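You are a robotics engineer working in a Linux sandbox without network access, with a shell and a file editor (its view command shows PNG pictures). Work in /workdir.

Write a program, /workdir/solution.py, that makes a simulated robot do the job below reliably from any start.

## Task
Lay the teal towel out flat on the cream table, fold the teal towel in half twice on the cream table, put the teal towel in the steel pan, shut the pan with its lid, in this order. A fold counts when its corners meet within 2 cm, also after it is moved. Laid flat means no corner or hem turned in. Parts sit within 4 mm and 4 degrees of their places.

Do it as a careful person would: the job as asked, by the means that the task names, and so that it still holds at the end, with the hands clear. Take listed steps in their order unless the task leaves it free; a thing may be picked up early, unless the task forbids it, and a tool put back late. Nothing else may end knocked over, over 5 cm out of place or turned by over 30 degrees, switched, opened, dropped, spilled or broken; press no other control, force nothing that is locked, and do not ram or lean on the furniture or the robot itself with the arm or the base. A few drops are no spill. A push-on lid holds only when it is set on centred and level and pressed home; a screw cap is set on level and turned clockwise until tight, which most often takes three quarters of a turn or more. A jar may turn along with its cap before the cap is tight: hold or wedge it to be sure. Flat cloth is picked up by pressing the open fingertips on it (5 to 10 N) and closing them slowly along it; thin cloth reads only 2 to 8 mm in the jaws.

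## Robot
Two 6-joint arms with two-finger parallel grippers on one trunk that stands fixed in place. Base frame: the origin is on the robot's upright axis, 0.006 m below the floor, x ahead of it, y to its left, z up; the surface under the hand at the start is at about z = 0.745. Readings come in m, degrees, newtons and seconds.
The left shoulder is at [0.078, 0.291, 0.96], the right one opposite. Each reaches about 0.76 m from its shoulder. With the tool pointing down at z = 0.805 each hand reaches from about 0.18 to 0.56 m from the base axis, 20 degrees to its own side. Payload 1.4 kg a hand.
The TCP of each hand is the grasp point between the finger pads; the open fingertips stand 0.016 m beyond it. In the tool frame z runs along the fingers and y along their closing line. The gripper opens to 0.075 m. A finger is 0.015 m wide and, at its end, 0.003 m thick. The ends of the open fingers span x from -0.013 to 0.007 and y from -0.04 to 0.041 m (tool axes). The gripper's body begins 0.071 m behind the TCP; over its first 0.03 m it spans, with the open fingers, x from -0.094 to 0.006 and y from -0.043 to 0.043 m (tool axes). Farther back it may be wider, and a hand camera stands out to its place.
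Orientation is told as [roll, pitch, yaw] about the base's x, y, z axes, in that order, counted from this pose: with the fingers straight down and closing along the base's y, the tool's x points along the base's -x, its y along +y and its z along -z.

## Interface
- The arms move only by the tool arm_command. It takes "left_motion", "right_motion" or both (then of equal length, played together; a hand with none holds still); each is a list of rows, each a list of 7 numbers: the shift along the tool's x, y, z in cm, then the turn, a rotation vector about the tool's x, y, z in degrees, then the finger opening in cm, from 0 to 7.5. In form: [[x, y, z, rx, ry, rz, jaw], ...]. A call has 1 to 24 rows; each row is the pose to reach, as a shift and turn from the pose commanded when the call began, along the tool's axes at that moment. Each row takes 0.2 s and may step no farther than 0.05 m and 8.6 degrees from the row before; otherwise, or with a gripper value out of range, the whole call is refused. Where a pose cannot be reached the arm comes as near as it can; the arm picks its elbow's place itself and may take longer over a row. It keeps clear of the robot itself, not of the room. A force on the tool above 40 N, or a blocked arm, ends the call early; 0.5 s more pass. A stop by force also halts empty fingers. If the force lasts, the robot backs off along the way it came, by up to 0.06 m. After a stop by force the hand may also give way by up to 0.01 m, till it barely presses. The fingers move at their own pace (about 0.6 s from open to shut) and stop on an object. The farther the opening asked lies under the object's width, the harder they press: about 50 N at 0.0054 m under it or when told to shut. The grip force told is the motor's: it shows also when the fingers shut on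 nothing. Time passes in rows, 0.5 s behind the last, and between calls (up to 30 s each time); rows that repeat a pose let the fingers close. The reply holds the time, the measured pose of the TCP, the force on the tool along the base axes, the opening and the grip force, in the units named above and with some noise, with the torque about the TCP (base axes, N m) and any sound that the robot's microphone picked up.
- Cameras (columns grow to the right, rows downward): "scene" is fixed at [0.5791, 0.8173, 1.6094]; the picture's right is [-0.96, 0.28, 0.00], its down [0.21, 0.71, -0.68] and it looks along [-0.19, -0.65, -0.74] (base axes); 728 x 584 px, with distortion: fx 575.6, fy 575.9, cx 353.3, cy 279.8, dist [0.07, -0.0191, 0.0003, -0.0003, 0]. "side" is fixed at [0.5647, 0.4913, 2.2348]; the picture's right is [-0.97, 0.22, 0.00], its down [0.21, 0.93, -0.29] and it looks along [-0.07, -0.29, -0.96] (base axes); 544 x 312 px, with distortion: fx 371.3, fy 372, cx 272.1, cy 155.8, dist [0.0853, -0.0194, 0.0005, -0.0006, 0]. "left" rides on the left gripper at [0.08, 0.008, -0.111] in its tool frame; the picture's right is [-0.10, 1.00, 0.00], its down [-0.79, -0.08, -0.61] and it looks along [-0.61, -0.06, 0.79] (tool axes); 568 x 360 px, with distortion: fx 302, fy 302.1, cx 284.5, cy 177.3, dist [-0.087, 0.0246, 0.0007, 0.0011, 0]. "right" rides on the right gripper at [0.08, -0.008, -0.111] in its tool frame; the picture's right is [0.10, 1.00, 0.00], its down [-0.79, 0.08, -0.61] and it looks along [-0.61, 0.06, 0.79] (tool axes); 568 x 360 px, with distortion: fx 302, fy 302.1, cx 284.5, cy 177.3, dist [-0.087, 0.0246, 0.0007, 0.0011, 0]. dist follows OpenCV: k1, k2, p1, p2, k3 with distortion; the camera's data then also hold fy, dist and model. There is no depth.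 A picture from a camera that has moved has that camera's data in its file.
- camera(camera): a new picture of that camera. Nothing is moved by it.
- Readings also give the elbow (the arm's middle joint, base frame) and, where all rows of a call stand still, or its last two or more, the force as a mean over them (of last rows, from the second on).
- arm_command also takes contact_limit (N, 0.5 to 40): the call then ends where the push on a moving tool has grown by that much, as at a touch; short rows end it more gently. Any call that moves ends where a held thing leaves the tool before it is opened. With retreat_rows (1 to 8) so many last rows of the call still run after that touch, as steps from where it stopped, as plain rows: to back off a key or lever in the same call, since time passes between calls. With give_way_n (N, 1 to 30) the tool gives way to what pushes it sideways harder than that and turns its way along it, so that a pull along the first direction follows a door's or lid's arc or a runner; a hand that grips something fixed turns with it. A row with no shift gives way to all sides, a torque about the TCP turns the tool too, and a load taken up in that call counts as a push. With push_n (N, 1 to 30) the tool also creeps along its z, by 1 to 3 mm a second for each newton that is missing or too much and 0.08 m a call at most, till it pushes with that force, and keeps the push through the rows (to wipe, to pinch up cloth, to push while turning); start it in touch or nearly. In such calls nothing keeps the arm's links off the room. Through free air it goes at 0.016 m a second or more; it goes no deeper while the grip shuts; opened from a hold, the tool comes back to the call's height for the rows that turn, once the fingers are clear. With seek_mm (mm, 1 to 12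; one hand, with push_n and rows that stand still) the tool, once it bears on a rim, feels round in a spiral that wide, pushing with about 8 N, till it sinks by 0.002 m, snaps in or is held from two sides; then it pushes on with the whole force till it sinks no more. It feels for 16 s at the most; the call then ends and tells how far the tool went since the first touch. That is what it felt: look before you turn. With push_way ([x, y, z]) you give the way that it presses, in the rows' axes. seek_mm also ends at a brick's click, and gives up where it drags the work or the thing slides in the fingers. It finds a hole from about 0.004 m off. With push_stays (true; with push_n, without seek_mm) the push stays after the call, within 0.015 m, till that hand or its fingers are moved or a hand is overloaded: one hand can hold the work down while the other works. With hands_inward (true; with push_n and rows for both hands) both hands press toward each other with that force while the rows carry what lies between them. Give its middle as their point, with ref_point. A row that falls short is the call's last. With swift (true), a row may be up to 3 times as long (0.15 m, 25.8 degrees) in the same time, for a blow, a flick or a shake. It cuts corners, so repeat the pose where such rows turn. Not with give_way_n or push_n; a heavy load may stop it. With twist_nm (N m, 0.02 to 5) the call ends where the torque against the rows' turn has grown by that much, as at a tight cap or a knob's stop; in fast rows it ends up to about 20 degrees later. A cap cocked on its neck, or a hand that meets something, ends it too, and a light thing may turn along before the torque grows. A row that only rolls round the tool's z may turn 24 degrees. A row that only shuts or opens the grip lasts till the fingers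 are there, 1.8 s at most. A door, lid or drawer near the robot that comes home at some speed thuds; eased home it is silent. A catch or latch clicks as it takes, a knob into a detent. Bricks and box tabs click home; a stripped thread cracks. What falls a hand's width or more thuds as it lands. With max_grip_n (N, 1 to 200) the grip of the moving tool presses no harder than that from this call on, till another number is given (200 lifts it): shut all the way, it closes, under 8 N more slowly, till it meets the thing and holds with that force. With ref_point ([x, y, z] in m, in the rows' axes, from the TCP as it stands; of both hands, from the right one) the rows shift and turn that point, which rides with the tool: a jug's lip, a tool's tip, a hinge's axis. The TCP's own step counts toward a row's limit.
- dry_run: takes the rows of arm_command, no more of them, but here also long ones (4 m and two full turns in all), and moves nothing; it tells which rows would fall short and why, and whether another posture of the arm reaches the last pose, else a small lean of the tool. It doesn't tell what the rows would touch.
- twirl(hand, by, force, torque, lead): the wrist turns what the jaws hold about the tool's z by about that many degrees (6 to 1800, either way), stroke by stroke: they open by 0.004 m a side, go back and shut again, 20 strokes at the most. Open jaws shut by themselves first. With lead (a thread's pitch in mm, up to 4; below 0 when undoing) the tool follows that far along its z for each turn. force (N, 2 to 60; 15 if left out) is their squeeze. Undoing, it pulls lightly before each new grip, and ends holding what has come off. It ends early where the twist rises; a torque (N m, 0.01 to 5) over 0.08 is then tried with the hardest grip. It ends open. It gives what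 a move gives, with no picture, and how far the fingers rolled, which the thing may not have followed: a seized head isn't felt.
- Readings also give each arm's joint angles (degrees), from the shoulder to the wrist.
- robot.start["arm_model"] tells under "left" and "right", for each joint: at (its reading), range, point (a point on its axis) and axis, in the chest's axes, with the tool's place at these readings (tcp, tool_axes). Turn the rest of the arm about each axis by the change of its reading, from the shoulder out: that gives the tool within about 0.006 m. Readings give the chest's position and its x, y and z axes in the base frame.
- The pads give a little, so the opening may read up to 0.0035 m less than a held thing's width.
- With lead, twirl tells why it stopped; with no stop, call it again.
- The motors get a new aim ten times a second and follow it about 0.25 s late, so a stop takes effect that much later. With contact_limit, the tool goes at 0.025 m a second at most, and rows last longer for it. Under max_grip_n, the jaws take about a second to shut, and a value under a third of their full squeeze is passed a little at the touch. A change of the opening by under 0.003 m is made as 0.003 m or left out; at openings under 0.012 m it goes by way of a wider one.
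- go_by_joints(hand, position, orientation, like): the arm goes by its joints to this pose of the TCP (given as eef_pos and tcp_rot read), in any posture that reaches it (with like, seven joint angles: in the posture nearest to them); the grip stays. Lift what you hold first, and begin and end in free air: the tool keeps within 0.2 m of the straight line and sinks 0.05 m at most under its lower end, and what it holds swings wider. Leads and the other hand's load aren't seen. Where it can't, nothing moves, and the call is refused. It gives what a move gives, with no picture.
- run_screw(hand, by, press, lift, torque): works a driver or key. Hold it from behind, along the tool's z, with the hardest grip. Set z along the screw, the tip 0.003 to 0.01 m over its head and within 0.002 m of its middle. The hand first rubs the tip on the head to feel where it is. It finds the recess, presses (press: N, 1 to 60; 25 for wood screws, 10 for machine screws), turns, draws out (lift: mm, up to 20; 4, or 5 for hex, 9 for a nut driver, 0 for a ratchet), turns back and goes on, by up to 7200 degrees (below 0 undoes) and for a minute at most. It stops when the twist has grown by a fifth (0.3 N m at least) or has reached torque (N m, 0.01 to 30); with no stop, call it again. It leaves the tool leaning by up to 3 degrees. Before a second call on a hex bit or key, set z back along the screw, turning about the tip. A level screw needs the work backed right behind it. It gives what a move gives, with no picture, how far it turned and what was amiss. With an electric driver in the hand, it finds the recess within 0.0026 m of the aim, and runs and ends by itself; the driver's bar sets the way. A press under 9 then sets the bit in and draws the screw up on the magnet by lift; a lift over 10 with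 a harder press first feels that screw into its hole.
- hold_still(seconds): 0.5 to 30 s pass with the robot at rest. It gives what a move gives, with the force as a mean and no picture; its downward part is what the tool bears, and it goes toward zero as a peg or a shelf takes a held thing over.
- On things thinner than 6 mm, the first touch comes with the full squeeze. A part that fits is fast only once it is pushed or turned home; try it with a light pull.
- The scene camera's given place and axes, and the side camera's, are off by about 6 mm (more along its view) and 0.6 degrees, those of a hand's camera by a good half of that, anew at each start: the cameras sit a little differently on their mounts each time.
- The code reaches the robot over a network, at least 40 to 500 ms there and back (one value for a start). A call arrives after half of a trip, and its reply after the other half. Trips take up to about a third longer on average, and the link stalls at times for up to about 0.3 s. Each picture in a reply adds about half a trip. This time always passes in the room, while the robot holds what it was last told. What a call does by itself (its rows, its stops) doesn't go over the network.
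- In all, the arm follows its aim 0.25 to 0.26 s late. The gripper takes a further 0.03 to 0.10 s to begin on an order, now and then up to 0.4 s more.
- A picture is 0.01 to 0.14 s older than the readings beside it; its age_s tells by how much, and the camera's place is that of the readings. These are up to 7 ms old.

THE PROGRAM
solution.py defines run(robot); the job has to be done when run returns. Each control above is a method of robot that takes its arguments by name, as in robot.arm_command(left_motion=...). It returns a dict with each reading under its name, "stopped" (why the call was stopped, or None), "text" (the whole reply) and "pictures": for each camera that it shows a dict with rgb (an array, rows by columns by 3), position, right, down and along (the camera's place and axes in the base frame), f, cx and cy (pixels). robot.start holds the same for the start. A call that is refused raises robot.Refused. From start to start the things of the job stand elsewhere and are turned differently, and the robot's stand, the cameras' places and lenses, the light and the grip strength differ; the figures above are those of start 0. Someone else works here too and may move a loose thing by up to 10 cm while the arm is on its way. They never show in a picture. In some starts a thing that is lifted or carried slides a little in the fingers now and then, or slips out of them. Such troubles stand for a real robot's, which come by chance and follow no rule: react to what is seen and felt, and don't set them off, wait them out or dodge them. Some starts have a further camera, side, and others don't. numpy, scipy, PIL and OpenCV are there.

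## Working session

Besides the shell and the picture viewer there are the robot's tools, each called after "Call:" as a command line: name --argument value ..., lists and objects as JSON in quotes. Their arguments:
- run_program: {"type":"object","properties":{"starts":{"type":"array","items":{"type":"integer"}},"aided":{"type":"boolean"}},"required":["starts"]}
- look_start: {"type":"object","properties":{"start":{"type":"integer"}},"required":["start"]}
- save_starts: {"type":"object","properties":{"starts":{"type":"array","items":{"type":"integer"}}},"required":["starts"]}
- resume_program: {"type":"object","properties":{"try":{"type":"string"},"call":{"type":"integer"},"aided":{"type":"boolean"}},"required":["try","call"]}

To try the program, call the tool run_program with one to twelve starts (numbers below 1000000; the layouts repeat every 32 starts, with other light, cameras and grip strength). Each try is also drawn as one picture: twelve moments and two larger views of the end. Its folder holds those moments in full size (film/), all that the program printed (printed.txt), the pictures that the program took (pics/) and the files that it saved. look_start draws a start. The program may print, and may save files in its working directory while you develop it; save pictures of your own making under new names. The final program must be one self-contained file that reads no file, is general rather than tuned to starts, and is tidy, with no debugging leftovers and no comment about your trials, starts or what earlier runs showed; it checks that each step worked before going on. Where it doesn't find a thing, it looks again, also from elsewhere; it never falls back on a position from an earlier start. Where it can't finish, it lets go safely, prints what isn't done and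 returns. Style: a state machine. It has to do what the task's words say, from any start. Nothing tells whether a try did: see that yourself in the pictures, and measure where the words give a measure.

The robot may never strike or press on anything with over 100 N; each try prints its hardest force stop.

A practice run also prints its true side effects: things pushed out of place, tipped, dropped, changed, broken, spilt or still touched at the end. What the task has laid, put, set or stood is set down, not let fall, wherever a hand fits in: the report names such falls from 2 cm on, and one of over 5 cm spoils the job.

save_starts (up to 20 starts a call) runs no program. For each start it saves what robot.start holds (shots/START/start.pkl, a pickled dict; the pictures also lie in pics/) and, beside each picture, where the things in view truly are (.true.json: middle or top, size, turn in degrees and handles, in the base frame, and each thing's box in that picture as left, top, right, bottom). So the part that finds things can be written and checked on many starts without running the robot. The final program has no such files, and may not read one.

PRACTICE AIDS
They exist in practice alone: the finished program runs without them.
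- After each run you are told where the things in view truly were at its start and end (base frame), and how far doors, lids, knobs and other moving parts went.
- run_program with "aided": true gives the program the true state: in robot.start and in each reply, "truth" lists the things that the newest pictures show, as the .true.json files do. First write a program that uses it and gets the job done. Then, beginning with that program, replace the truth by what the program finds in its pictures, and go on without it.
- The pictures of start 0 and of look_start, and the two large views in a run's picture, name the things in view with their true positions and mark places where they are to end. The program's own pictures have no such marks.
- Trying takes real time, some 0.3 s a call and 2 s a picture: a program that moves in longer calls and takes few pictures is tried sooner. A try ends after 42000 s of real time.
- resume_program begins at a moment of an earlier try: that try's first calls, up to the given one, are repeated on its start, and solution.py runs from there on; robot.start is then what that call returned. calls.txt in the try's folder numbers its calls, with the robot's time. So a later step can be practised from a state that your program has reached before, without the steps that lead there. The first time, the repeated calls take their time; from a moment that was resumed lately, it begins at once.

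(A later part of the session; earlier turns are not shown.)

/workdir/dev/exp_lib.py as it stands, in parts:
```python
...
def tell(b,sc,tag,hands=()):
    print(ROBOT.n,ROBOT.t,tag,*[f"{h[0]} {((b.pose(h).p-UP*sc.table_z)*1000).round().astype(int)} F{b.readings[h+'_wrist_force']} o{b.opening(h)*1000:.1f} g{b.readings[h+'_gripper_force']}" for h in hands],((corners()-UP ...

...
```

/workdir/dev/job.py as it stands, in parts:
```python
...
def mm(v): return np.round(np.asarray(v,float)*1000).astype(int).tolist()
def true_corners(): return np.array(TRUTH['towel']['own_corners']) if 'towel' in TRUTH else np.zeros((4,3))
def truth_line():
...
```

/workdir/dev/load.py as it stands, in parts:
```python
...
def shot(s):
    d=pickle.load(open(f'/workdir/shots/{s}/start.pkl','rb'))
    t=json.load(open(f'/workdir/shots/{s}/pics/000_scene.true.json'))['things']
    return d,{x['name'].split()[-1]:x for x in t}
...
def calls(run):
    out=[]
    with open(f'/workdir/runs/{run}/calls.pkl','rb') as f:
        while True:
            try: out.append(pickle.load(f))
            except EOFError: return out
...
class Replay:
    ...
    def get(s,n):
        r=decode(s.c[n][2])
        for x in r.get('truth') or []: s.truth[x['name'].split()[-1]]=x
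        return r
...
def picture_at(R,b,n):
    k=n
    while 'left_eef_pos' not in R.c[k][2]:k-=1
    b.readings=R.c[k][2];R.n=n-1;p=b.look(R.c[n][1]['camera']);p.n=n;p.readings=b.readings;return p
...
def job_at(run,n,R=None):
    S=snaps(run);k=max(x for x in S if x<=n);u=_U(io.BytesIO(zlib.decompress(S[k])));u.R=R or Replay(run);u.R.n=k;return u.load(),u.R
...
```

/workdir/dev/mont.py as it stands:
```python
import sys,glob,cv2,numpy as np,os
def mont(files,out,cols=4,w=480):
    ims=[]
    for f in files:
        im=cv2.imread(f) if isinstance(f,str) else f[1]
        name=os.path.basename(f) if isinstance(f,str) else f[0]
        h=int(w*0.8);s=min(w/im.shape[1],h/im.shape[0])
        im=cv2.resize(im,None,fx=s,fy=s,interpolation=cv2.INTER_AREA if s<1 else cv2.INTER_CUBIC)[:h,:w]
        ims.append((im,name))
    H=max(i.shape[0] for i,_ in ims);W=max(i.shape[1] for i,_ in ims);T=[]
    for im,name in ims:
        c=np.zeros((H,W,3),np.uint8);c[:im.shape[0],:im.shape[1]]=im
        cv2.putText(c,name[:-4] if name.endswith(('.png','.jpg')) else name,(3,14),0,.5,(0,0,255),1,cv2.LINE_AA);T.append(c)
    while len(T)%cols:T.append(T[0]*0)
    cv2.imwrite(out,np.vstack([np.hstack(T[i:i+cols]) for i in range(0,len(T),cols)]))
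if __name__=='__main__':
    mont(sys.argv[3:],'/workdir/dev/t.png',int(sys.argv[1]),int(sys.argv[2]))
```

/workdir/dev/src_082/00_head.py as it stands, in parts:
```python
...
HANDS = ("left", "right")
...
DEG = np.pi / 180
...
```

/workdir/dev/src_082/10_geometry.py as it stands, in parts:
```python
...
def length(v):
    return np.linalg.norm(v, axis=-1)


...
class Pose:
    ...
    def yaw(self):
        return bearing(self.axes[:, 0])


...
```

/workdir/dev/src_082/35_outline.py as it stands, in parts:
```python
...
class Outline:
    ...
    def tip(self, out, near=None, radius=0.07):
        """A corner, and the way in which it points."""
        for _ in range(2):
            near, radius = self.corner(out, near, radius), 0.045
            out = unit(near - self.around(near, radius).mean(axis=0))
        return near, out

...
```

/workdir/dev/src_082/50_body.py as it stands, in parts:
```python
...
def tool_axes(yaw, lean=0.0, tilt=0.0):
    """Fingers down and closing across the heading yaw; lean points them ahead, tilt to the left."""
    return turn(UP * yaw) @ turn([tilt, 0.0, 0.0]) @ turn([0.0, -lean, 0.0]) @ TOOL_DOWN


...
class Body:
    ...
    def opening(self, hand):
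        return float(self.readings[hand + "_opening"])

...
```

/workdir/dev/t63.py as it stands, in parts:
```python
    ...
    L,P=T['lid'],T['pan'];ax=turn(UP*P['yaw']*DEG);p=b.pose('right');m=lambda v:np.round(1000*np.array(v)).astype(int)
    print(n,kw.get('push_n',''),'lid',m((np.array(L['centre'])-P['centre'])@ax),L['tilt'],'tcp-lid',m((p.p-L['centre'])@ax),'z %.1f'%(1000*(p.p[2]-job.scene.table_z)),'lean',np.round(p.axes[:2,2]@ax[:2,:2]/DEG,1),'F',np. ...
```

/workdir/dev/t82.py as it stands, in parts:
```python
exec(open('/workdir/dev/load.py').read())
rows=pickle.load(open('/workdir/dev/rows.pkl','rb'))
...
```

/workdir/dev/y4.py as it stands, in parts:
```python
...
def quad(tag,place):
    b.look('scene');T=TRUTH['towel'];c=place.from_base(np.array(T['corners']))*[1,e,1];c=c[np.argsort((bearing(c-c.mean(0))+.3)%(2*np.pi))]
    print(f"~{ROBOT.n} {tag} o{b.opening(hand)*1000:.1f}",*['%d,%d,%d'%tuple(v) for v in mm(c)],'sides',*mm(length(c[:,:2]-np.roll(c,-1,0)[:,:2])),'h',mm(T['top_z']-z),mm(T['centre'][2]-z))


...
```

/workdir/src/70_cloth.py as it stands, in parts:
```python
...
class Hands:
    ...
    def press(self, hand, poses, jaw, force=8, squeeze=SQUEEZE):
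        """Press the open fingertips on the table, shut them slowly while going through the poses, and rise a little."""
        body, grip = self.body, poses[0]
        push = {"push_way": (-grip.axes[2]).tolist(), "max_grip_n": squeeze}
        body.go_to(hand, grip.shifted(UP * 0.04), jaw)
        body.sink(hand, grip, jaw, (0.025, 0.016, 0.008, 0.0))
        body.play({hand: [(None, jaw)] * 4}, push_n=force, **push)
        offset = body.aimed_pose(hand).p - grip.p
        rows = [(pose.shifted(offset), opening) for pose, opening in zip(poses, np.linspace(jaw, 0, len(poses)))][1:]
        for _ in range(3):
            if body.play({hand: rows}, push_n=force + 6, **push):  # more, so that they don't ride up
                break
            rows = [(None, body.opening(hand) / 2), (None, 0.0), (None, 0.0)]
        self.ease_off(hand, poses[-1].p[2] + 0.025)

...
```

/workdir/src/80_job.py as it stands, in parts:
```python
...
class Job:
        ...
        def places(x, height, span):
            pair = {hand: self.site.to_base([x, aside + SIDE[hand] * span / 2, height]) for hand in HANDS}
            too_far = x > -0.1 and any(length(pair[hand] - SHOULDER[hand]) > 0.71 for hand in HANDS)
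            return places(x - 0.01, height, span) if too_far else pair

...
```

View /workdir/dev/t.png

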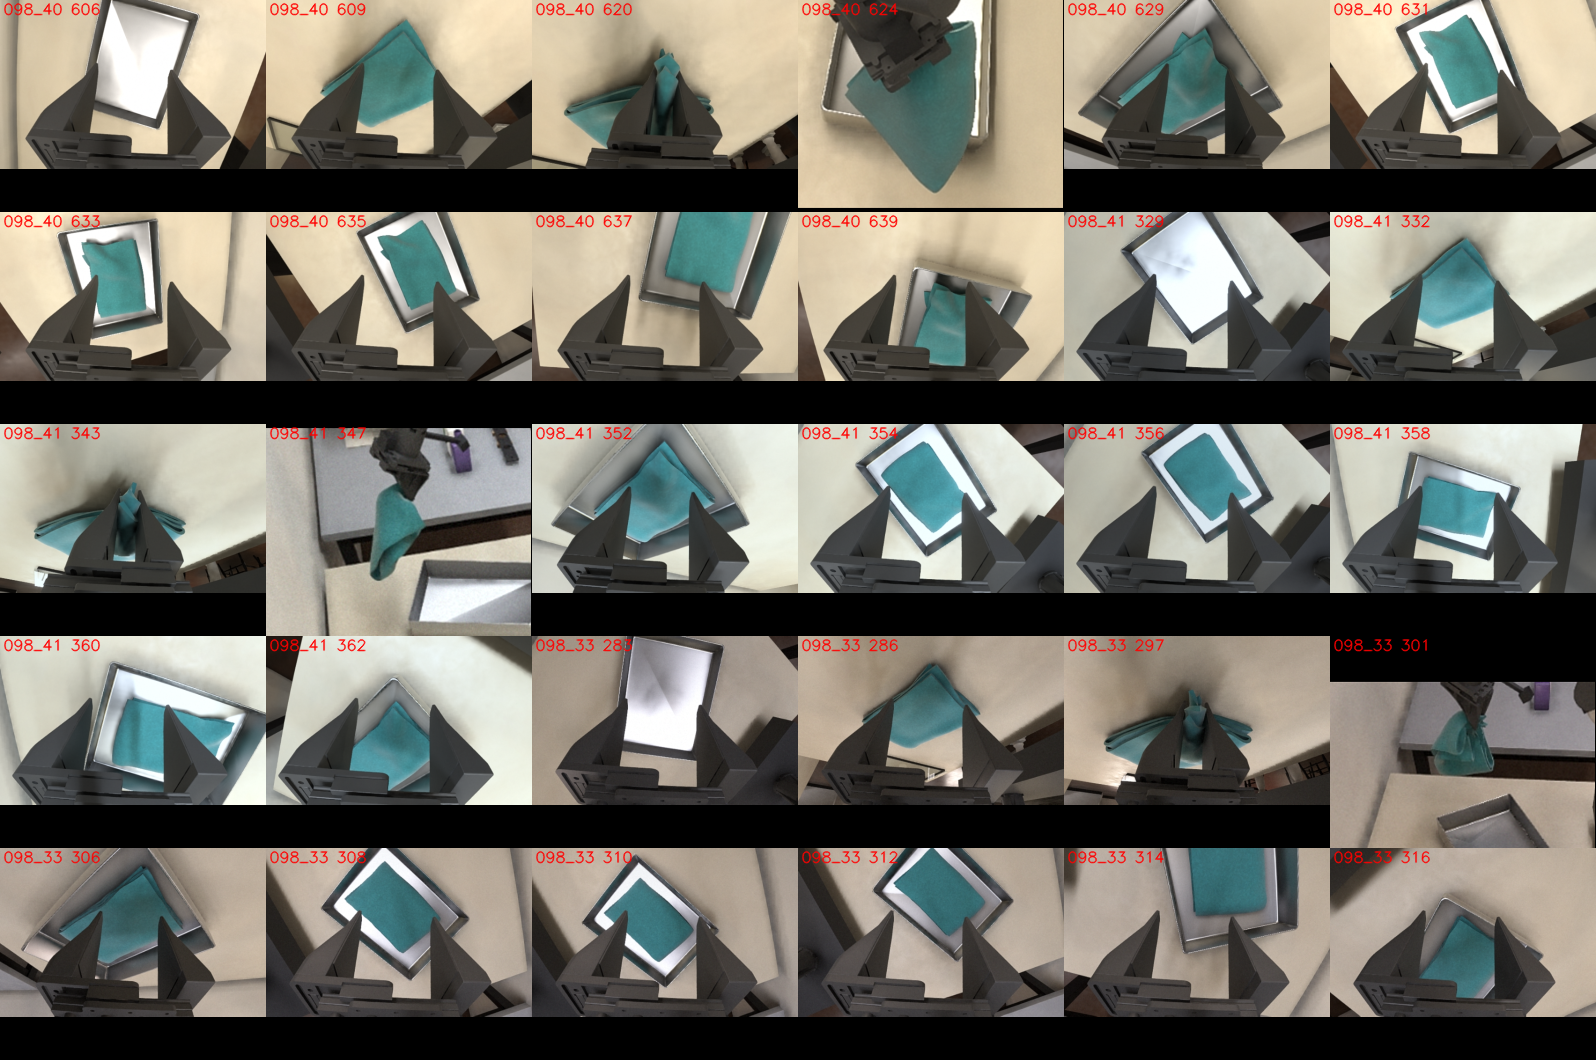

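```bash
cd /workdir && cat > dev/t83.py <<'E'
exec(open('/workdir/dev/load.py').read())
# trace of the true corners relative to a hand's tip (tool axes): t83.py RUN_start hand lo hi [n corners]
run=sys.argv[1].replace('_','_start');hand=sys.argv[2];lo,hi=int(sys.argv[3]),int(sys.argv[4]);job,R=job_at(run,lo);b=job.body;k=None
mm=lambda v:np.round(np.asarray(v)*1000).astype(int).tolist()
for n in range(lo,hi+1):
    name,kw,r=R.c[n]
    if 'left_eef_pos' in r: b.readings=r
    T=[x for x in r.get('truth') or [] if 'towel' in x['name']]
    if not T: print(n,name);continue
    c=np.array(T[0]['own_corners']);tip=b.tip(hand)
    if k is None: k=np.argsort(length(c-tip))[:int(sys.argv[5]) if len(sys.argv)>5 else 4];k=k[np.argsort(c[k,2])]
    ax=tool_axes(b.yaw(hand))*[-1,1,-1]
    print(n,name[:3],f"o{b.opening(hand)*1000:.1f} z{(tip[2]-job.scene.table_z)*1000:.0f}",*['%d,%d,%d'%tuple(v) for v in mm((c[k]-tip)@ax)],sep='  ')
E
python3 dev/t83.py 098_40 right 609 629; echo; python3 dev/t83.py 098_41 right 340 352; echo;  python3 dev/t83.py 098_37 right 576 591
```

```text
609  cam  o74.6 z125  71,5,-121  61,11,-115  56,4,-108  68,13,-99
610  arm  o74.6 z44  -11,-23,-41  -21,-17,-35  -26,-23,-28  -15,-14,-19
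611  arm  o74.6 z29  -12,-23,-26  -22,-17,-20  -27,-23,-13  -15,-14,-4
612  arm  o74.6 z19  -11,-23,-16  -21,-17,-10  -26,-23,-3  -14,-14,6
613  arm  o74.6 z12  -11,-22,-9  -21,-17,-3  -26,-23,4  -14,-15,12
614  arm  o74.6 z6  -10,-22,-3  -20,-16,2  -26,-23,8  -14,-14,17
615  arm  o74.6 z5  -10,-22,-1  -21,-17,4  -26,-23,11  -14,-14,19
616  arm  o21.3 z0  -14,-22,3  -24,-16,18  -22,-22,25  -15,-18,31
617  arm  o18.5 z2  -14,-22,1  -23,-17,16  -23,-22,23  -15,-18,30
618  arm  o18.4 z17  -14,-22,0  -22,-17,15  -23,-23,23  -14,-19,30
619  arm  o18.4 z24  -15,-22,0  -23,-18,16  -23,-23,23  -15,-19,31
620  cam  o18.4 z24  -15,-22,0  -23,-18,16  -23,-23,23  -15,-19,31
621  arm  o16.7 z275  -16,-12,-12  -32,2,0  -40,-1,7  -36,3,24
622  arm  o15.1 z291  7,20,-15  5,33,3  5,42,10  3,39,26
623  arm  o14.1 z295  17,15,-14  16,28,5  19,36,12  14,33,27
624  cam  o14.1 z295  17,15,-14  16,28,5  19,36,12  14,33,27
625  arm  o13.9 z101  15,14,-12  17,18,14  22,23,23  16,15,37
626  arm  o13.8 z19  0,18,-12  13,20,14  16,24,24  13,16,36
627  arm  o57.6 z8  -26,30,-3  0,23,18  8,31,28  3,26,36
628  arm  o60.6 z94  -15,22,-86  11,17,-68  20,24,-60  16,18,-47
629  cam  o60.6 z94  -15,22,-86  11,17,-68  20,24,-60  16,18,-47

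340  arm  o18.9 z-1  -22,-9,2  -25,-14,20  -28,-19,28  -16,-16,31
341  arm  o18.6 z2  -21,-8,-1  -24,-14,17  -27,-19,25  -16,-17,28
342  arm  o17.3 z18  -23,-7,-2  -25,-16,16  -28,-20,25  -17,-17,28
343  cam  o17.3 z18  -23,-7,-2  -25,-16,16  -28,-20,25  -17,-17,28
344  arm  o15.7 z285  -20,-1,-9  -32,-6,9  -40,-7,16  -33,-6,23
345  arm  o14.7 z290  -11,23,-5  -23,28,13  -28,34,21  -25,26,27
346  arm  o14.4 z296  -6,24,-4  -17,31,14  -19,40,23  -18,31,28
347  cam  o14.4 z296  -6,24,-4  -17,31,14  -19,40,23  -18,31,28
348  arm  o14.4 z91  -4,18,1  -12,20,21  -14,25,32  -14,14,34
349  arm  o14.4 z19  -11,15,1  -17,16,21  -20,20,31  -17,9,34
350  arm  o60.8 z4  -10,17,1  -11,23,16  -15,29,24  -16,20,28
351  arm  o61.1 z90  -14,8,-85  -16,11,-78  -22,19,-71  -19,9,-63
352  cam  o61.1 z90  -14,8,-85  -16,11,-78  -22,19,-71  -19,9,-63

576  arm  o75.0 z12  -28,-22,-9  -18,-11,-6  -34,-23,7  -20,-24,13
577  arm  o75.0 z8  -28,-23,-6  -19,-12,-2  -34,-24,9  -20,-25,15
578  arm  o75.0 z8  -28,-22,-6  -18,-12,-2  -34,-23,9  -20,-25,15
579  arm  o16.5 z4  -27,-29,1  -30,-16,11  -35,-20,28  -20,-24,24
580  arm  o12.0 z11  -26,-26,-9  -32,-13,5  -35,-17,24  -19,-22,17
581  arm  o12.0 z14  -26,-27,-11  -32,-14,4  -35,-18,23  -18,-22,16
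582  arm  o11.8 z18  -26,-28,-14  -31,-16,4  -34,-18,24  -18,-24,16
583  cam  o11.8 z18  -26,-28,-14  -31,-15,4  -34,-18,24  -18,-24,16
584  arm  o9.7 z274  -63,-99,-237  -32,-8,-3  -43,-5,16  -26,-12,17
585  arm  o9.5 z290  -127,-22,-240  -30,27,-8  -34,39,12  -33,21,13
586  arm  o9.4 z295  -134,-30,-234  -24,32,-9  -25,46,10  -28,30,12
587  cam  o9.4 z295  -136,-29,-233  -24,32,-9  -25,46,10  -28,30,12
588  arm  o9.4 z99  -112,-147,-53  -15,27,-3  -15,36,20  -19,21,20
589  arm  o9.4 z24  -18,-221,25  -19,17,-9  -21,29,18  -22,13,17
590  arm  o57.5 z9  -9,-220,40  -40,-5,0  -29,25,-2  -22,10,23
591  arm  o60.5 z95  -17,-229,-46  -38,-8,-88  -35,17,-87  -34,1,-74
```

```bash
cd /workdir && cat src/50_body.py | sed -n 1,240p; cat > dev/t84.py <<'E'
exec(open('/workdir/dev/load.py').read())
for a in sys.argv[1:]:
    run,r=a.split(':');C=calls(run.replace('_','_start'));lo,hi=(r.split('-')*2)[:2]
    for n in range(int(lo),int(hi)+1):
        name,kw,r=C[n];h=[h for h in HANDS if h+'_motion' in kw]
        if h: h=h[-1];print(run,n,{k:v for k,v in kw.items() if 'motion' not in k and k!='push_way'},len(kw[h+'_motion']),round(r['t']-C[n-1][2]['t'],1),r[h+'_eef_pos'],r[h+'_wrist_force'],r[h+'_opening'],r[h+'_gripper_force'],(r['stopped'] or '')[:110])
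E
python3 dev/t84.py 098_37:577-581 098_40:614-618 098_41:338-341 098_44:533-537
```

```text
# ---------------------------------------------------------------- moving the arms

class StepFailed(Exception):
    """A step didn't work; the state machine looks again and retries."""


# The joints after the swing, for an arm that is drawn in and looks ahead.
WATCHING = np.array([-35, 115, 62, 0, 0]) * DEG


def tool_axes(yaw, lean=0.0, tilt=0.0):
    """Fingers down and closing across the heading yaw; lean points them ahead, tilt to the left."""
    return turn(UP * yaw) @ turn([tilt, 0.0, 0.0]) @ turn([0.0, -lean, 0.0]) @ TOOL_DOWN


def rest_posture(hand, swing):
    """The arm drawn in, its hand high, swung outward by that angle."""
    return np.array([SIDE[hand] * swing, -8 * DEG, 102 * DEG, 80 * DEG, 0.0, 0.0])


def tip_pose(point, axes):
    """The pose that has the middle of the fingertips at the point."""
    return Pose(np.asarray(point, float) - axes @ TIP, axes)


def arms_gap(postures):
    return ball_gap(*(arm_balls(hand, postures[hand]) for hand in HANDS))


class Body:
    """The robot's controls, in true poses: the calibration is applied both ways."""

    ROW_SHIFT, ROW_TURN, ROWS_A_CALL = 0.047, 8.2 * DEG, 24
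    LAG_SHIFT, LAG_TURN = 0.004, 0.6 * DEG
    EMPTY = 0.0012

    def __init__(self, robot):
        self.robot = robot
        self.readings = robot.start
        self.aim = {hand: self.read_pose(hand) for hand in HANDS}
        self.jaw = {hand: min(self.opening(hand), JAW_OPEN) for hand in HANDS}
        self.rest_joints = {hand: list(robot.start[hand + "_joint angles"]) for hand in HANDS}
        self.lenses = {name: Picture(name, robot.start["pictures"][name]) for name in HANDS + ("scene",)}
        self.calibration = Calibration({hand: self.aim[hand].inverse() @ self.lenses[hand].told for hand in HANDS})

    def read_pose(self, hand):
        spin = Rotation.from_euler("xyz", self.readings[hand + "_tcp_rot"], degrees=True).as_matrix()
        return Pose(np.array(self.readings[hand + "_eef_pos"], float), spin @ TOOL_DOWN)

    def opening(self, hand):
        return float(self.readings[hand + "_opening"])

    def holds(self, hand):
        return self.jaw[hand] < self.EMPTY < self.opening(hand)

    def pose(self, hand):
        return self.calibration.true_pose(hand, posture_for(hand, self.read_pose(hand)))

    def tip(self, hand):
        return self.pose(hand).to_base(TIP)

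    def yaw(self, hand):
        """The yaw that the hand would have if it were stood upright."""
        axes = self.aimed_pose(hand).axes
        lean = np.cross(axes[:, 2], -UP)
        return bearing(-turn(unit(lean) * np.arccos(np.clip(-axes[2, 2], -1, 1))) @ axes[:, 0])

    def posture(self, hand):
        return posture_for(hand, self.pose(hand))

    def aimed_pose(self, hand):
        return self.calibration.true_pose(hand, posture_for(hand, self.aim[hand]))

    def aimed_posture(self, hand):
        return posture_for(hand, self.aimed_pose(hand))

    def reaches(self, hand, pose, margin=3 * DEG):
        """Within the joints' ranges and clear of the robot's trunk and of the arm's own links."""
        posture = self.calibration.read_posture(hand, pose)
        if slack(posture) < margin:
            return False
        balls = arm_balls(hand, posture + self.calibration.joint_errors[hand])
        own, upper = balls[:len(HAND_BALLS)], balls[len(HAND_BALLS):len(HAND_BALLS) + 6]
        return min(box_gap(own[:, :3], own[:, 3], DECK), box_gap(balls[:, :3], balls[:, 3], MAST),
                   ball_gap(own, upper)) > 0.012

    def has_room(self, hand, pose):
        """Clear of the other arm, unless that one is free to make way."""
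        other = OTHER[hand]
        return not self.holds(other) or arms_gap({hand: posture_for(hand, pose), other: self.aimed_posture(other)}) > 0.02

    def reaching_pose(self, hand, point, axes):
        """The fingertips at the point, the hand tipped away from its shoulder no more than it needs to get there."""
        hinge = unit(np.cross(point - SHOULDER[hand], UP))
        for angle in sorted(np.arange(-39, 106, 3) * DEG, key=abs):
            pose = tip_pose(point, turn(angle * hinge) @ axes)
            if self.reaches(hand, pose):
                return pose
        raise StepFailed("a place is out of reach")

    def as_read(self, hand, pose):
        """What to ask of the robot for a true pose."""
        posture = self.calibration.read_posture(hand, pose)
        if slack(np.r_[posture[:5], 0.0]) < 0:
            with suppress(StepFailed):
                posture = self.calibration.read_posture(hand, self.reaching_pose(hand, pose.to_base(TIP), pose.axes))
        return forward(hand, np.clip(posture, POSTURE_LOW, POSTURE_HIGH))[0]

    def look(self, name):
        picture = Picture(name, self.robot.camera(camera=name)["pictures"][name])
        if name in HANDS:
            picture.posture = posture_for(name, picture.told @ self.calibration.mounts[name].inverse())
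        picture.camera = self.calibration.camera(picture)
        for hand in HANDS:
            if hand != name:
                picture.hide_balls(arm_balls(hand, self.posture(hand)))
            picture.hide_fingers(self.pose(hand), self.opening(hand))
        for box in (DECK, MAST):
            picture.hide_hull(box_corners(box, 12))
        return picture

    def move(self, paths, speed=1.0, **options):
        """As play, for paths that end in free air, where the readings show what the aim truly is."""
        done = self.play(paths, speed, **options)
        for hand in paths:
            read, aim = self.read_pose(hand), self.aim[hand]
            shift, twist = aim.p - read.p, turn_vector(read.axes.T @ aim.axes)
            self.aim[hand] = Pose(read.p + unit(shift) * min(length(shift), self.LAG_SHIFT),
                                  read.axes @ turn(unit(twist) * min(length(twist), self.LAG_TURN)))
        return done

    def play(self, paths, speed=1.0, **options):
        """Go through lists of (pose, jaw) for each hand; None keeps either. False if stopped on the way."""
        rows = {hand: [(self.aim[hand], self.jaw[hand])] for hand in paths}
        for leg in zip(*paths.values()):
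            ends, count = {}, 1
            for hand, (pose, jaw) in zip(paths, leg):
                start, start_jaw = rows[hand][-1]
                end = start if pose is None else self.as_read(hand, pose)
                ends[hand] = (start, end, start_jaw, start_jaw if jaw is None else jaw)
                count = max(count, int(np.ceil(length(end.p - start.p) / (self.ROW_SHIFT * speed))),
                            int(np.ceil(length(turn_vector(start.axes.T @ end.axes)) / (self.ROW_TURN * speed ** 0.5))))
            for hand, (start, end, start_jaw, end_jaw) in ends.items():
                rows[hand] += [(start.towards(end, share), start_jaw + share * (end_jaw - start_jaw))
                               for share in np.arange(1, count + 1) / count]
        total = len(next(iter(rows.values())))
        return all(self.send({hand: rows[hand][first:first + self.ROWS_A_CALL] for hand in rows}, options)
                   for first in range(1, total, self.ROWS_A_CALL))

    def send(self, rows, options):
        motions = {}
        for hand in rows:
            back = self.aim[hand].inverse()
            motions[hand + "_motion"] = [
                np.r_[100 * (back @ pose).p, turn_vector((back @ pose).axes) / DEG, np.clip(100 * jaw, 0, 7.5)].tolist()
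                for pose, jaw in rows[hand]]
        try:
            self.readings = self.robot.arm_command(**motions, **options)
        except self.robot.Refused as refusal:
            raise StepFailed(f"a move was refused: {refusal}") from refusal
        stopped = self.readings["stopped"] or "out of reach" in self.readings["text"]
        for hand in rows:
            if stopped:
                self.take_up_aim(hand, [(self.aim[hand], self.jaw[hand])] + rows[hand])
            else:
                self.aim[hand], self.jaw[hand] = rows[hand][-1]
        return not stopped

    def take_up_aim(self, hand, rows):
        """After a stop the aim lies on the rows' line, as far along as the tool got."""
        read = self.read_pose(hand)
        passed = [(a.towards(b, share), jaw) for (a, _), (b, jaw) in zip(rows, rows[1:]) for share in np.linspace(0, 1, 21)]
        pose, self.jaw[hand] = min(
            passed, key=lambda row: length(row[0].p - read.p) + 0.05 * np.linalg.norm(row[0].axes - read.axes))
        self.aim[hand] = read if "measured" in self.readings["text"] or length(pose.p - read.p) > 0.008 else pose

    def sink(self, hand, pose, jaw, heights=(0.03, 0.018, 0.008, 0.0), **options):
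        """Come down to a pose step by step, each step making up for what the last one missed sideways."""
        offset = np.zeros(3)
        for index, height in enumerate(heights):
            if not self.play({hand: [(pose.shifted(offset + UP * height), jaw)]}, 0.25 if index else 0.7, **options):
                raise StepFailed("a hand was held up on its way down")
            offset = np.clip(offset + 0.8 * at_height(pose.p - self.pose(hand).p, 0.0), -0.012, 0.012)

    def wait(self, seconds):
        self.readings = self.robot.hold_still(seconds=seconds)

    def route(self, goals):
        """Postures on the way to these, joint by joint; None if the robot would be in its own way."""
        now = {hand: self.aimed_posture(hand) for hand in HANDS}
        count = max(1, int(np.ceil(max(np.abs(goals[hand] - now[hand]).max() for hand in goals) / (14 * DEG))))
        steps = [{hand: now[hand] + share * (goals[hand] - now[hand]) for hand in goals}
                 for share in np.arange(1, count + 1) / count]
        return steps if all(arms_gap({**now, **step}) > min(0.01, arms_gap(now) - 0.002) for step in steps) else None

    def travel(self, goals, jaw=None, speed=1.0):
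        """Go through free air to a posture for each hand, and make sure of getting there."""
        steps = self.route(goals)
        if steps is None:
            for hand in itertools.filterfalse(self.holds, HANDS):
                self.follow(self.route({hand: rest_posture(hand, 10 * DEG)}) or [], None, speed)
            steps = self.route(goals)
        if steps is None or not self.follow(steps, jaw, speed):
            raise StepFailed("an arm was held up on its way")
        for _ in range(3):
            astray = [hand for hand in goals if length(self.pose(hand).p - forward(hand, goals[hand])[0].p) > 0.012]
            if not astray:
                return
            self.follow([{hand: goals[hand] for hand in astray}], jaw, speed)
        raise StepFailed("a hand didn't reach its place")

    def go_to(self, hand, pose, jaw=None):
        self.travel({hand: posture_for(hand, self.reaching_pose(hand, pose.to_base(TIP), pose.axes))}, jaw)

    def draw_in(self, hand):
        """Bring an empty hand to rest, if need be by the robot's own way."""
        posture = rest_posture(hand, 15 * DEG)
        try:
            self.travel({hand: posture}, JAW_OPEN)
        except StepFailed:
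            pose = forward(hand, posture)[0]
            with suppress(self.robot.Refused):
                self.readings = self.robot.go_by_joints(
                    hand=hand, position=pose.p.tolist(), like=self.rest_joints[hand],
                    orientation=Rotation.from_matrix(pose.axes @ TOOL_DOWN).as_euler("xyz", degrees=True).tolist())
                self.aim[hand] = self.read_pose(hand)

    def follow(self, steps, jaw, speed):
        paths = {}
        for hand in steps[0] if steps else ():
            floor = min(self.aimed_pose(hand).p[2], forward(hand, steps[-1][hand])[0].p[2])
            poses = [forward(hand, step[hand])[0] for step in steps]
            paths[hand] = [(pose.shifted(UP * max(0.0, floor - pose.p[2])), jaw) for pose in poses]
        return not paths or self.move(paths, speed)
098_37 577 {} 1 0.7 [0.433, 0.0581, 0.7742] [-1.6, -1.8, 3.6] 0.075 0.1 
098_37 578 {'push_n': 4, 'max_grip_n': 15} 4 1.4 [0.4334, 0.0578, 0.774] [0.0, -0.7, 4.3] 0.075 0.1 
098_37 579 {'push_n': 10, 'max_grip_n': 15} 12 6.0 [0.4388, 0.0606, 0.7705] [-2.7, -1.3, 11.9] 0.0165 9.8 
098_37 580 {} 2 1.6 [0.4438, 0.0648, 0.7773] [-4.2, -4.2, 3.3] 0.012 12.6 
098_37 581 {} 1 0.8 [0.4408, 0.0632, 0.7801] [6.5, 7.7, 0.0] 0.012 12.6 
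098_40 614 {} 1 1.1 [0.4131, 0.0466, 0.7647] [-3.8, -4.6, 2.4] 0.0746 0.2 
098_40 615 {'push_n': 4, 'max_grip_n': 15} 4 1.6 [0.413, 0.047, 0.7634] [-1.8, -0.8, 3.0] 0.0746 0.1 
098_40 616 {'push_n': 10, 'max_grip_n': 15} 12 6.6 [0.4077, 0.0447, 0.7588] [-0.7, 1.0, 11.9] 0.0213 9.5 
098_40 617 {} 3 1.4 [0.4066, 0.0438, 0.7612] [-1.9, -2.5, 1.5] 0.0185 11.7 
098_40 618 {} 1 1.0 [0.4062, 0.0429, 0.7753] [-5.7, -5.5, 0.2] 0.0184 10.9 
098_41 338 {'push_n': 4, 'max_grip_n': 15} 4 1.6 [0.4095, 0.1101, 0.7729] [-0.1, -0.1, 4.0] 0.0749 0.1 
098_41 339 {'push_n': 10, 'max_grip_n': 15} 12 6.5 [0.4102, 0.1099, 0.7745] [0.6, 0.9, 0.5] 0.0614 0.1 stopped in row 2 (right hand): the held thing left the tool; the commanded pose is now the measured one
098_41 340 {'push_n': 10, 'max_grip_n': 15} 3 4.4 [0.4083, 0.1089, 0.7704] [-0.7, 0.3, 11.3] 0.0189 11.7 
098_41 341 {} 3 1.4 [0.4083, 0.1081, 0.7736] [-0.5, -0.3, -0.9] 0.0186 8.7 
098_44 533 {} 1 1.0 [0.4376, 0.149, 0.762] [-0.4, -0.2, 0.3] 0.0745 0.0 
098_44 534 {} 1 0.9 [0.4378, 0.1494, 0.7586] [1.5, -0.3, 4.0] 0.0745 0.2 
098_44 535 {'push_n': 4, 'max_grip_n': 15} 4 1.5 [0.4376, 0.1496, 0.7577] [-0.6, 0.1, 4.7] 0.0745 0.1 
098_44 536 {'push_n': 10, 'max_grip_n': 15} 12 5.7 [0.4416, 0.1519, 0.755] [-2.3, 1.1, 12.8] 0.0179 9.9 
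098_44 537 {} 2 1.6 [0.4413, 0.1526, 0.7622] [-0.3, -0.1, 0.7] 0.014 11.1 
```

```bash
cd /workdir && head -c 1500 dev/t67.py; echo; for s in $(seq 33 44); do grep -E " (FOLD_AGAIN|took 2|held2|fold2|pair)|GAP.* at " runs/098_start$s/log.txt | awk '/FOLD_AGAIN/{if(l)print l; l="'$s' " $1; g=1; next} /took 2/{l=l " o" $4*1000} /held2/{$1="";$2="";$3="";l=l " H" $0} /fold2/{l=l " " substr($3,1,1) " lean" $4 " tilt" $5 " " $6 $7 " d" $9 " a" $11} /pair/{$1="";$2="";$3="";$4="";l=l " P" $0} /GAP/{if(g){sub(/.*GAP/,"GAP");sub(/ at .*/,"");l=l " " $0;g=0}} END{print l}' | sed 's/, /,/g; s/  */ /g; s/\],\[/|/g; s/\[\[//g; s/\]\]//g; s/H /H/g; s/P /P/g'; done
```

```text
exec(open('/workdir/dev/load.py').read())
for k in sys.argv[1:]:
 for run in runs(k):
    R=None
    for n in logs(run,'took 2'):
        job,R=job_at(run,n,R);b=job.body;z=job.scene.table_z
        T=lambda i:next((np.array(x['own_corners']) for x in R.c[i][2].get('truth') or [] if 'towel' in x['name']),None)
        hand='left' if R.c[n][2]['left_opening']<.03 else 'right'
        P=[i for i in range(n-8,n) if 'push_n' in R.c[i][1]];o=[]
        for i in P[:2]+[n]:
            b.readings=R.c[i][2];p=b.pose(hand);jaw=b.opening(hand);f=[p.to_base(TIP+[0,s*jaw/2,0]) for s in (1,-1)];f.sort(key=lambda q:q[2])
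            if i==P[0]: C=T(i);k2=np.argsort(length(C-f[0]))[:2];k2=k2[np.argsort(C[k2,2])];out=unit((f[0]-f[1])[:2]);o.append(f"gap{1000*(f[0]-C[k2])[:,:2]@out//1} cz{(1000*(C[k2,2]-z))//1}")
            o.append(f"z{1000*(f[0][2]-z):3.0f}")
        d=-1000*(T(n)[k2]-b.tip(hand))@p.axes
        print(f"{run[9:]:2} {n:4} o{jaw*1000:4.1f}",*o,*d.round().astype(int))

33 206 P-5,-2|2,-2 o3.8 H34,-8,6|41,-6,13 l lean0 tilt-40 [461,175] d14 a44 P-2,6|2,6 H36,-2,10|42,5,14 GAP11 0,0,2|4,0,8|0,-5,15|-5,5,21

35 375 P4,-2|-1,-2 o4 H45,-20,1|43,-3,14 l lean0 tilt-40 [454,176] d12 a48 P3,6|5,6 H49,-2,6|42,1,12 GAP14 1,-1,1|3,-1,6|-5,-6,17|1,7,21
35 616 P2,-4|4,-3 o4.2 H37,-7,2|42,3,16 l lean0 tilt-40 [456,185] d10 a47 P-4,7|3,6 H37,-2,4|41,8,12 GAP15 -1,-1,1|7,0,6|-1,-6,11|-6,7,20
36 304 P0,-3|0,2 o5.2 H44,-13,8|45,-11,17 l lean0 tilt-40 [440,145] d19 a45 P3,-2|5,-2 H45,-14,7|48,-6,16 GAP29 2,10,1|4,10,7|-6,-16,21|0,-5,23
37 370 P2,0|-3,1 o14
37 523 P3,-1|3,0 o4.2 H38,-23,-1|38,20,12 l lean0 tilt-20 [451,41] d10 a44 P-2,6|-11,-4 H44,-1,0|43,15,2 GAP18 2,-3,3|-7,7,7|2,-9,16|4,5,27
38 222 P3,-5|3,-1 o4.7 H28,-19,-4|45,0,19 l lean0 tilt-40 [458,187] d27 a47
38 337 P7,-7|3,-2 o4.3 H46,-3,3|38,12,14 l lean0 tilt-40 [457,196] d12 a42 P-1,17|5,15 H48,9,-3|42,14,9 GAP17 -3,-5,3|4,-3,8|-2,-1,15|3,11,18
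38 673 P3,-3|5,-2 o4.7 H28,-22,-3|38,1,19 l lean0 tilt-40 [457,189] d27 a44
39 290 P-1,-1|2,-1 o2.8
39 401 P1,-2|-2,-2 o3.8 H32,-24,-8|43,-4,0 l lean12 tilt-20 [456,8] d9 a42 P-4,-1|1,2 H41,-4,-15|42,7,-6 GAP18 0,1,4|4,-1,10|-3,-8,12|-2,10,22
39 694 P-6,2|3,0 o4.3 H28,-12,-2|41,-6,11 l lean6 tilt-15 [458,8] d12 a39 P5,-1|0,3 P< fold_again:2383
40 243 P-6,3|2,4 o4.4 H32,-13,1|40,-12,13 l lean0 tilt-35 [460,150] d13 a41 P-7,2|1,2 H30,-15,4|45,2,11 GAP18 -2,2,3|6,1,8|3,-9,18|-7,6,27
40 527 P-7,7|2,2 o4 H32,-10,0|43,-1,11 l lean0 tilt-35 [457,144] d15 a44 P0,-1|-8,3 H31,-8,3|43,6,6 GAP17 4,1,3|-3,-3,10|5,-6,16|-6,8,25
41 251 P-7,-1|2,-3 o4.2 H31,-9,-1|39,-11,2 l lean0 tilt-40 [454,169] d13 a43 P1,4|2,7 H35,-4,4|46,2,7 GAP14 0,2,1|1,-1,7|3,-7,17|-5,6,22
42 283 P6,-2|-3,3 o12.5
42 392 P7,-5|1,2 o4.1 H46,-16,2|42,-5,18 l lean0 tilt-40 [449,130] d13 a44 P0,3|3,-3 H64,-11,-22|43,0,11 GAP40 -5,-9,3|-1,-3,10|-10,-10,14|15,21,15
42 592 P-10,1|3,1 o16.5
42 704 P-5,-2|3,1 o15.7
43 239 P4,-3|1,0 o3.8 H32,-21,-13|41,-11,-7 l lean12 tilt-20 [456,5] d8 a40 P-10,3|1,1 H60,-25,-40|39,15,-18 GAP50 -11,-8,0|0,-6,6|18,28,9|-8,-15,11
43 440 P3,-2|-1,1 o3.8 H36,-21,-9|42,-6,-1 l lean12 tilt-20 [458,4] d10 a41 P-10,1|1,0 H56,-19,-37|39,14,-16 GAP43 -11,-7,0|0,-7,7|16,25,10|-6,-12,13
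44 210 P0,-2|4,0 o3.9 H34,-4,10|40,6,17 l lean0 tilt-40 [459,164] d13 a41 P-10,7|2,3 H33,-1,-4|42,10,8 GAP13 -4,-4,2|7,1,6|2,-4,12|-4,7,19
44 479 P2,1|3,-7 o4.2 H44,-16,5|45,-1,16 l lean0 tilt-40 [451,165] d13 a47 P2,1|-9,7 H40,-16,10|44,7,10 GAP13 7,2,2|-5,-5,8|-1,-5,14|-2,8,21
```

```bash
cd /workdir && cat dev/t75.py; grep -h "site \[" runs/098_start{33,37,39,43,34}/log.txt | uniq -f1 | head -20; grep -n "def choose_site" -A28 src/32_table.py; grep -n "def plan_parking" -A32 src/75_lid.py; python3 dev/show.py 4 400 098_43:232-239:s 098_39:394-401:s 098_37:516-523:s 098_34:455-479:s
```

```text
exec(open('/workdir/dev/load.py').read())
import time
seen=set()
for k in sys.argv[1:]:
 for run in runs(k):
    R=None
    for n in logs(run,'FOLD_AGAIN')[:1]:
        if run[4:] in seen: continue
        seen.add(run[4:]);j,R=job_at(run,n,R);B=j.bundle=Bundle(j.body,j.scene,j.hands);S=j.scene;t=time.time();j.failures=[]
        try:
            g,out,c,tilt=j.plan_second_fold();inw=g.end*leftward(out);place=level_pose(c+TOWEL_HALF/2@[inw,out],S.table_z,bearing(-inw))
            d=B.plan(B.grips('right',-g.end,place))
            o=f"{g.hand[0]} l{g.lean/DEG:.0f} t{tilt} {c.round(2)} drag {length(c-j.shape.corners[1,-g.end]):.2f} topan {outside(S.places['pan'],OUTER_HALF,c):.2f} "+(f"f{d[0].facing} l{d[0].lean} c{B.landing(*d[:2])[0]:.0f}" if d else 'RELAY')
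        except StepFailed as e:o=e
        print(run[9:],o,f'{time.time()-t:.1f}s')
     46 site [420, 150] 0 lid gap 53
     48 site [420, 150] 0 lid gap 52
     47 site [420, 40] 0 lid gap 74
     49 site [420, 40] 0 lid gap 75
     47 site [420, 0] 0 lid gap 26
     49 site [420, 0] 0 lid gap 22
     46 site [420, -10] 0 lid gap 27
     48 site [420, -10] 0 lid gap 28
     39 site [410, 250] 0 lid gap -143
     489 site [410, 250] 0 lid gap -144
     715 site [410, 250] 0 lid gap -143
45:def choose_site(table, pan):
46-    """Where to spread the towel (x across it, y along it): in easy reach, clear of the pan, with room for the lid."""
47-    centres = plan_grid((0.45, 0.05), 0, 0.3, 0.01)[:, 24:42].reshape(-1, 2)
48-    best = (np.inf, None)
49-    for yaw in np.arange(-40, 41, 5) * DEG:
50-        rim = centres[:, None] + np.vstack([border((0, 0), yaw, TOWEL_HALF), border((0, 0), yaw, TOWEL_HALF / 2)[::4]])
51-        to_pan, to_edge = outside(pan, OUTER_HALF, rim).min(axis=1), -outside(table, TABLE_HALF, rim).max(axis=1)
52-        to_lid = TABLE_HALF[1] - 2 * OUTER_HALF[0] - table.from_base(at_height(rim, 0))[..., 1].max(axis=1)
53-        lacks = [(10, 0.03 - to_pan), (1, 0.06 - to_pan), (10, 0.015 - to_edge), (2, 0.04 - to_edge),
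54-                 (4, 0.03 - to_lid), (0.7, 0.08 - to_lid), (5, 0.265 - rim[..., 0].min(axis=1)),
55-                 (0.3, centres[:, 0] - 0.42), (0.3, np.abs(centres[:, 1] - 0.02))]
56-        for hand in HANDS:
57-            hem = centres + SIDE[hand] * TOWEL_HALF[1] * leftward(heading(yaw))
58-            lacks.append((2, length(hem - SHOULDER[hand][:2]) - 0.43))
59-        cost = sum(weight * np.maximum(lack, 0) for weight, lack in lacks) + 0.2 * abs(yaw)
60-        if cost.min() < best[0]:
61-            best = (cost.min(), level_pose(centres[cost.argmin()], table.p[2], yaw))
62-    return best[1]
49:    def plan_parking(self, site, towel):
50-        """A move that takes the lid away from the site; None if it is as well placed as it can be."""
51-        scene, lid = self.scene, self.scene.places["lid"]
52-        centre, size, angle = cv2.minAreaRect((1000 * towel.cells).astype(np.float32))
53-        heap = (level_pose(np.array(centre) / 1000, 0, angle * DEG), np.array(size) / 2000)
54-
55-        def costs(centres, twist):
56-            rim = centres[:, None] + border((0, 0), lid.yaw + twist, OUTER_HALF)
57-            to_site, to_edge = outside(site, TOWEL_HALF, rim).min(axis=1), -outside(scene.table, TABLE_HALF, rim).max(axis=1)
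58-            lacks = [(4, 0.025 - to_site), (1, 0.11 - to_site), (1.5, 0.015 - to_edge), (10, -0.04 - to_edge),
59-                     (0.05, length(centres - lid.p[:2])), (0.3, length(centres - SHOULDER["left"][:2]) - 0.43)]
60-            free = np.minimum(outside(*heap, rim), outside(scene.places["pan"], OUTER_HALF, rim)).min(axis=1) > 0.01
61-            return sum(weight * np.maximum(lack, 0) for weight, lack in lacks) + 0.02 * abs(twist), free
62-
63-        grid = plan_grid(SHOULDER["left"], 0, 0.64, 0.015).reshape(-1, 2)
64-        grid = grid[(length(grid - SHOULDER["left"][:2]) < 0.62) & (outside(scene.table, TABLE_HALF, grid) < -0.07)]
65-        options = []
66-        for twist in np.arange(-90, 90, 7.5) * DEG:
67-            cost, free = costs(grid, twist)
68-            options += [(value, *point, twist) for value, point in zip(cost[free], grid[free])]
69-        as_it_is, here = costs(lid.p[None, :2], 0.0)[0][0], self.grips(lid)
70-        for cost, x, y, twist in sorted(options)[:160:4]:
71-            if cost > as_it_is - 0.035:
72-                break
73-            goal = level_pose((x, y), scene.table_z, lid.yaw + twist)
74-            move = self.plan(lid, goal, here, self.grips(goal))
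75-            if move:
76-                return move
77-        return None
78-
79-    def seat(self):
80-        """Where the lid is when it shuts the pan."""
81-        return self.scene.places["pan"].shifted(UP * (FRAMES["pan"].height - self.LIP_HEIGHT))
```

View /workdir/dev/t.png

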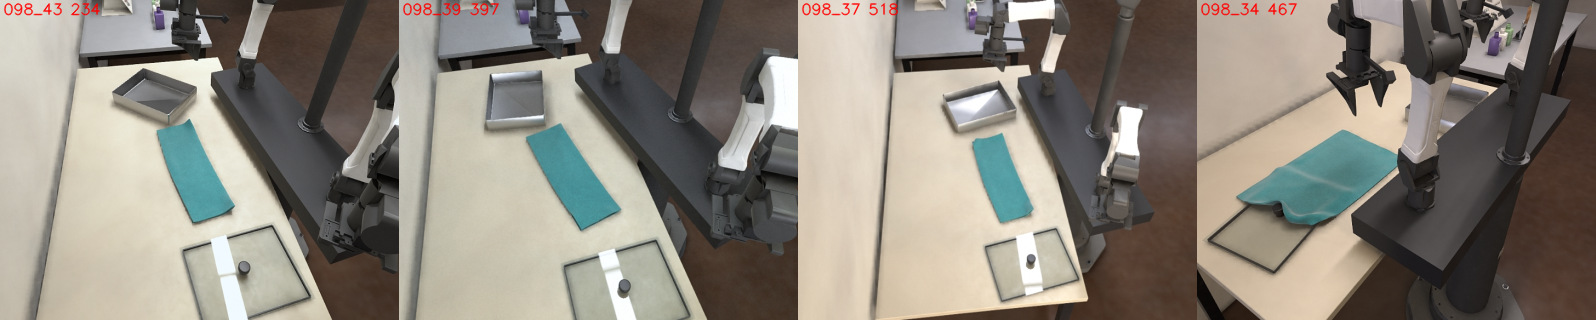

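```bash
cd /workdir && head -12 runs/098_start34/log.txt | cut -c1-250; grep -n "locate" runs/098_start34/log.txt | head -8 | cut -c1-150; cat src/32_table.py | head -44; python3 - <<'E'
exec(open('/workdir/dev/load.py').read())
j,R=job_at('098_start34',60);print({k:(p.p,p.yaw/DEG) for k,p in j.scene.places.items()},j.scene.table.p,j.scene.table.yaw/DEG)
d,t=shot(34);print({k:(v.get('centre') or v.get('top'),v.get('yaw')) for k,v in t.items()})
E
python3 dev/show.py 4 400 098_34:0-45:s
```

```text
0 t0 CALIBRATE 
     35 lid err [3, 4, 2] 0.2 pan err [-40, 29, 2] -89.4 table err [40, 396, 2] -51.0
35 t66 CLEAR_SITE 
     37 locate scene False 0.01 moved 0 pan err [-40, 29, 2] -89.4
     39 locate right True 0.55 moved 4 pan err [-37, 27, 2] -88.6
     39 site [410, 250] 0 lid gap -143
39 t82 INSPECT 
     41 locate scene False 0.01 moved 0 pan err [-37, 27, 2] -88.6
     43 locate right True 0.52 moved 0 pan err [-37, 27, 2] -88.6
     49 shape [372, 83] yaw 48 area 0.034 size [214, 237] w [151, 211] l [177, 157] ang [146, 162, 101, 107] rag 40 | open 0.26 [[495, 107, 3], [384, -11, 1], [442, 24, 49], [316, 199, 1]]
51 t108 GRAB 
     77 held ('r', 1, 24)
4:     37 locate scene False 0.01 moved 0 pan err [-40, 29, 2] -89.4
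5:     39 locate right True 0.55 moved 4 pan err [-37, 27, 2] -88.6
8:     41 locate scene False 0.01 moved 0 pan err [-37, 27, 2] -88.6
9:     43 locate right True 0.52 moved 0 pan err [-37, 27, 2] -88.6
40:     273 locate scene False 0.06 moved 0 pan err [-37, 27, 2] -88.6
41:     275 locate right True 0.57 moved 0 pan err [-37, 27, 2] -88.7
44:     277 locate scene False 0.06 moved 0 pan err [-37, 27, 2] -88.7
45:     279 locate right True 0.55 moved 0 pan err [-37, 27, 2] -88.7


# ---------------------------------------------------------------- finding the table and a place to work

TOWEL_HALF = np.array([0.15, 0.225])


def table_votes(picture, points, places):
    """For each point: 1 if the picture shows the table's colour there, -1 if another, 0 if it can't tell."""
    covered = cv2.dilate(picture.hidden | picture.towel, disc(4))
    pixels = picture.project(points)
    for name, place in places.items():
        corners = place.to_base(np.vstack([box_corners(box) for box in SOLIDS[name]]))
        if picture.camera.from_base(corners)[:, 2].min() > 0.05:
            cv2.fillConvexPoly(covered, cv2.convexHull(picture.project(corners).astype(np.int32)), 1)
    seen = sample(covered, pixels, 1.0) == 0
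    beside = seen & (np.min([outside(place, OUTER_HALF, points) for place in places.values()], axis=0) < 0.06)
    if beside.sum() < 20:
        return np.zeros(seen.shape)
    colour = np.log(sample(picture.smooth, pixels) + 4)
    colour -= np.median(colour[beside], axis=0)
    return seen * np.where((colour.mean(axis=-1) > -0.7) & (np.ptp(colour, axis=-1) < 0.12), 1.0, -1.0)


def find_table(pictures, places):
    """The rectangle that covers most of the table's colour; far off, where a wall may look alike, it counts little."""
    z = places["lid"].p[2]
    grid = plan_grid((0.4, 0), 0, 1.0, 0.0125)
    votes = np.clip(sum(table_votes(picture, at_height(grid, z), places) for picture in pictures), -2, 2)
    votes[(votes < 0) & np.all(np.abs(grid) < DECK[1, :2] + 0.03, axis=-1)] = 0
    middle = (places["lid"].p + places["pan"].p) / 2
    behind = (grid - middle[:2]) @ leftward(unit(places["pan"].p - middle)) > 0.1
    cells, weights = grid[votes != 0], (votes * np.where(behind & (votes > 0), 0.02, 1))[votes != 0]
    cell, best = 0.005, (-np.inf, None)
    for angle in bearing(places["lid"].p - middle) + np.arange(-140, -40) * DEG:
        frame = level_pose(middle, z, angle)
        counts, steps, _ = np.histogram2d(*frame.from_base(at_height(cells, z))[:, :2].T,
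                                          np.arange(-1.2, 1.2, cell), weights=weights)
        _, top, _, (column, row) = cv2.minMaxLoc(cv2.blur(counts, (2 * TABLE_HALF[::-1] / cell).round().astype(int).tolist()))
        if top > best[0]:
            best = (top, level_pose(frame.to_base([steps[row], steps[column], 0]), z, angle))
    return best[1]


{'lid': (array([0.397, 0.482, 0.74 ]), np.float64(11.181457446042666)), 'pan': (array([ 0.282, -0.262,  0.74 ]), np.float64(95.37322215142598))} [0.518 0.434 0.74 ] -48.049391847727286
{'towel': ([0.397, 0.07, 0.76], None), 'table': ([0.478, 0.038, 0.738], -87.0), 'pan': ([0.319, -0.289, 0.768], -176.0), 'lid': ([0.394, 0.478, 0.758], 11.0)}
```

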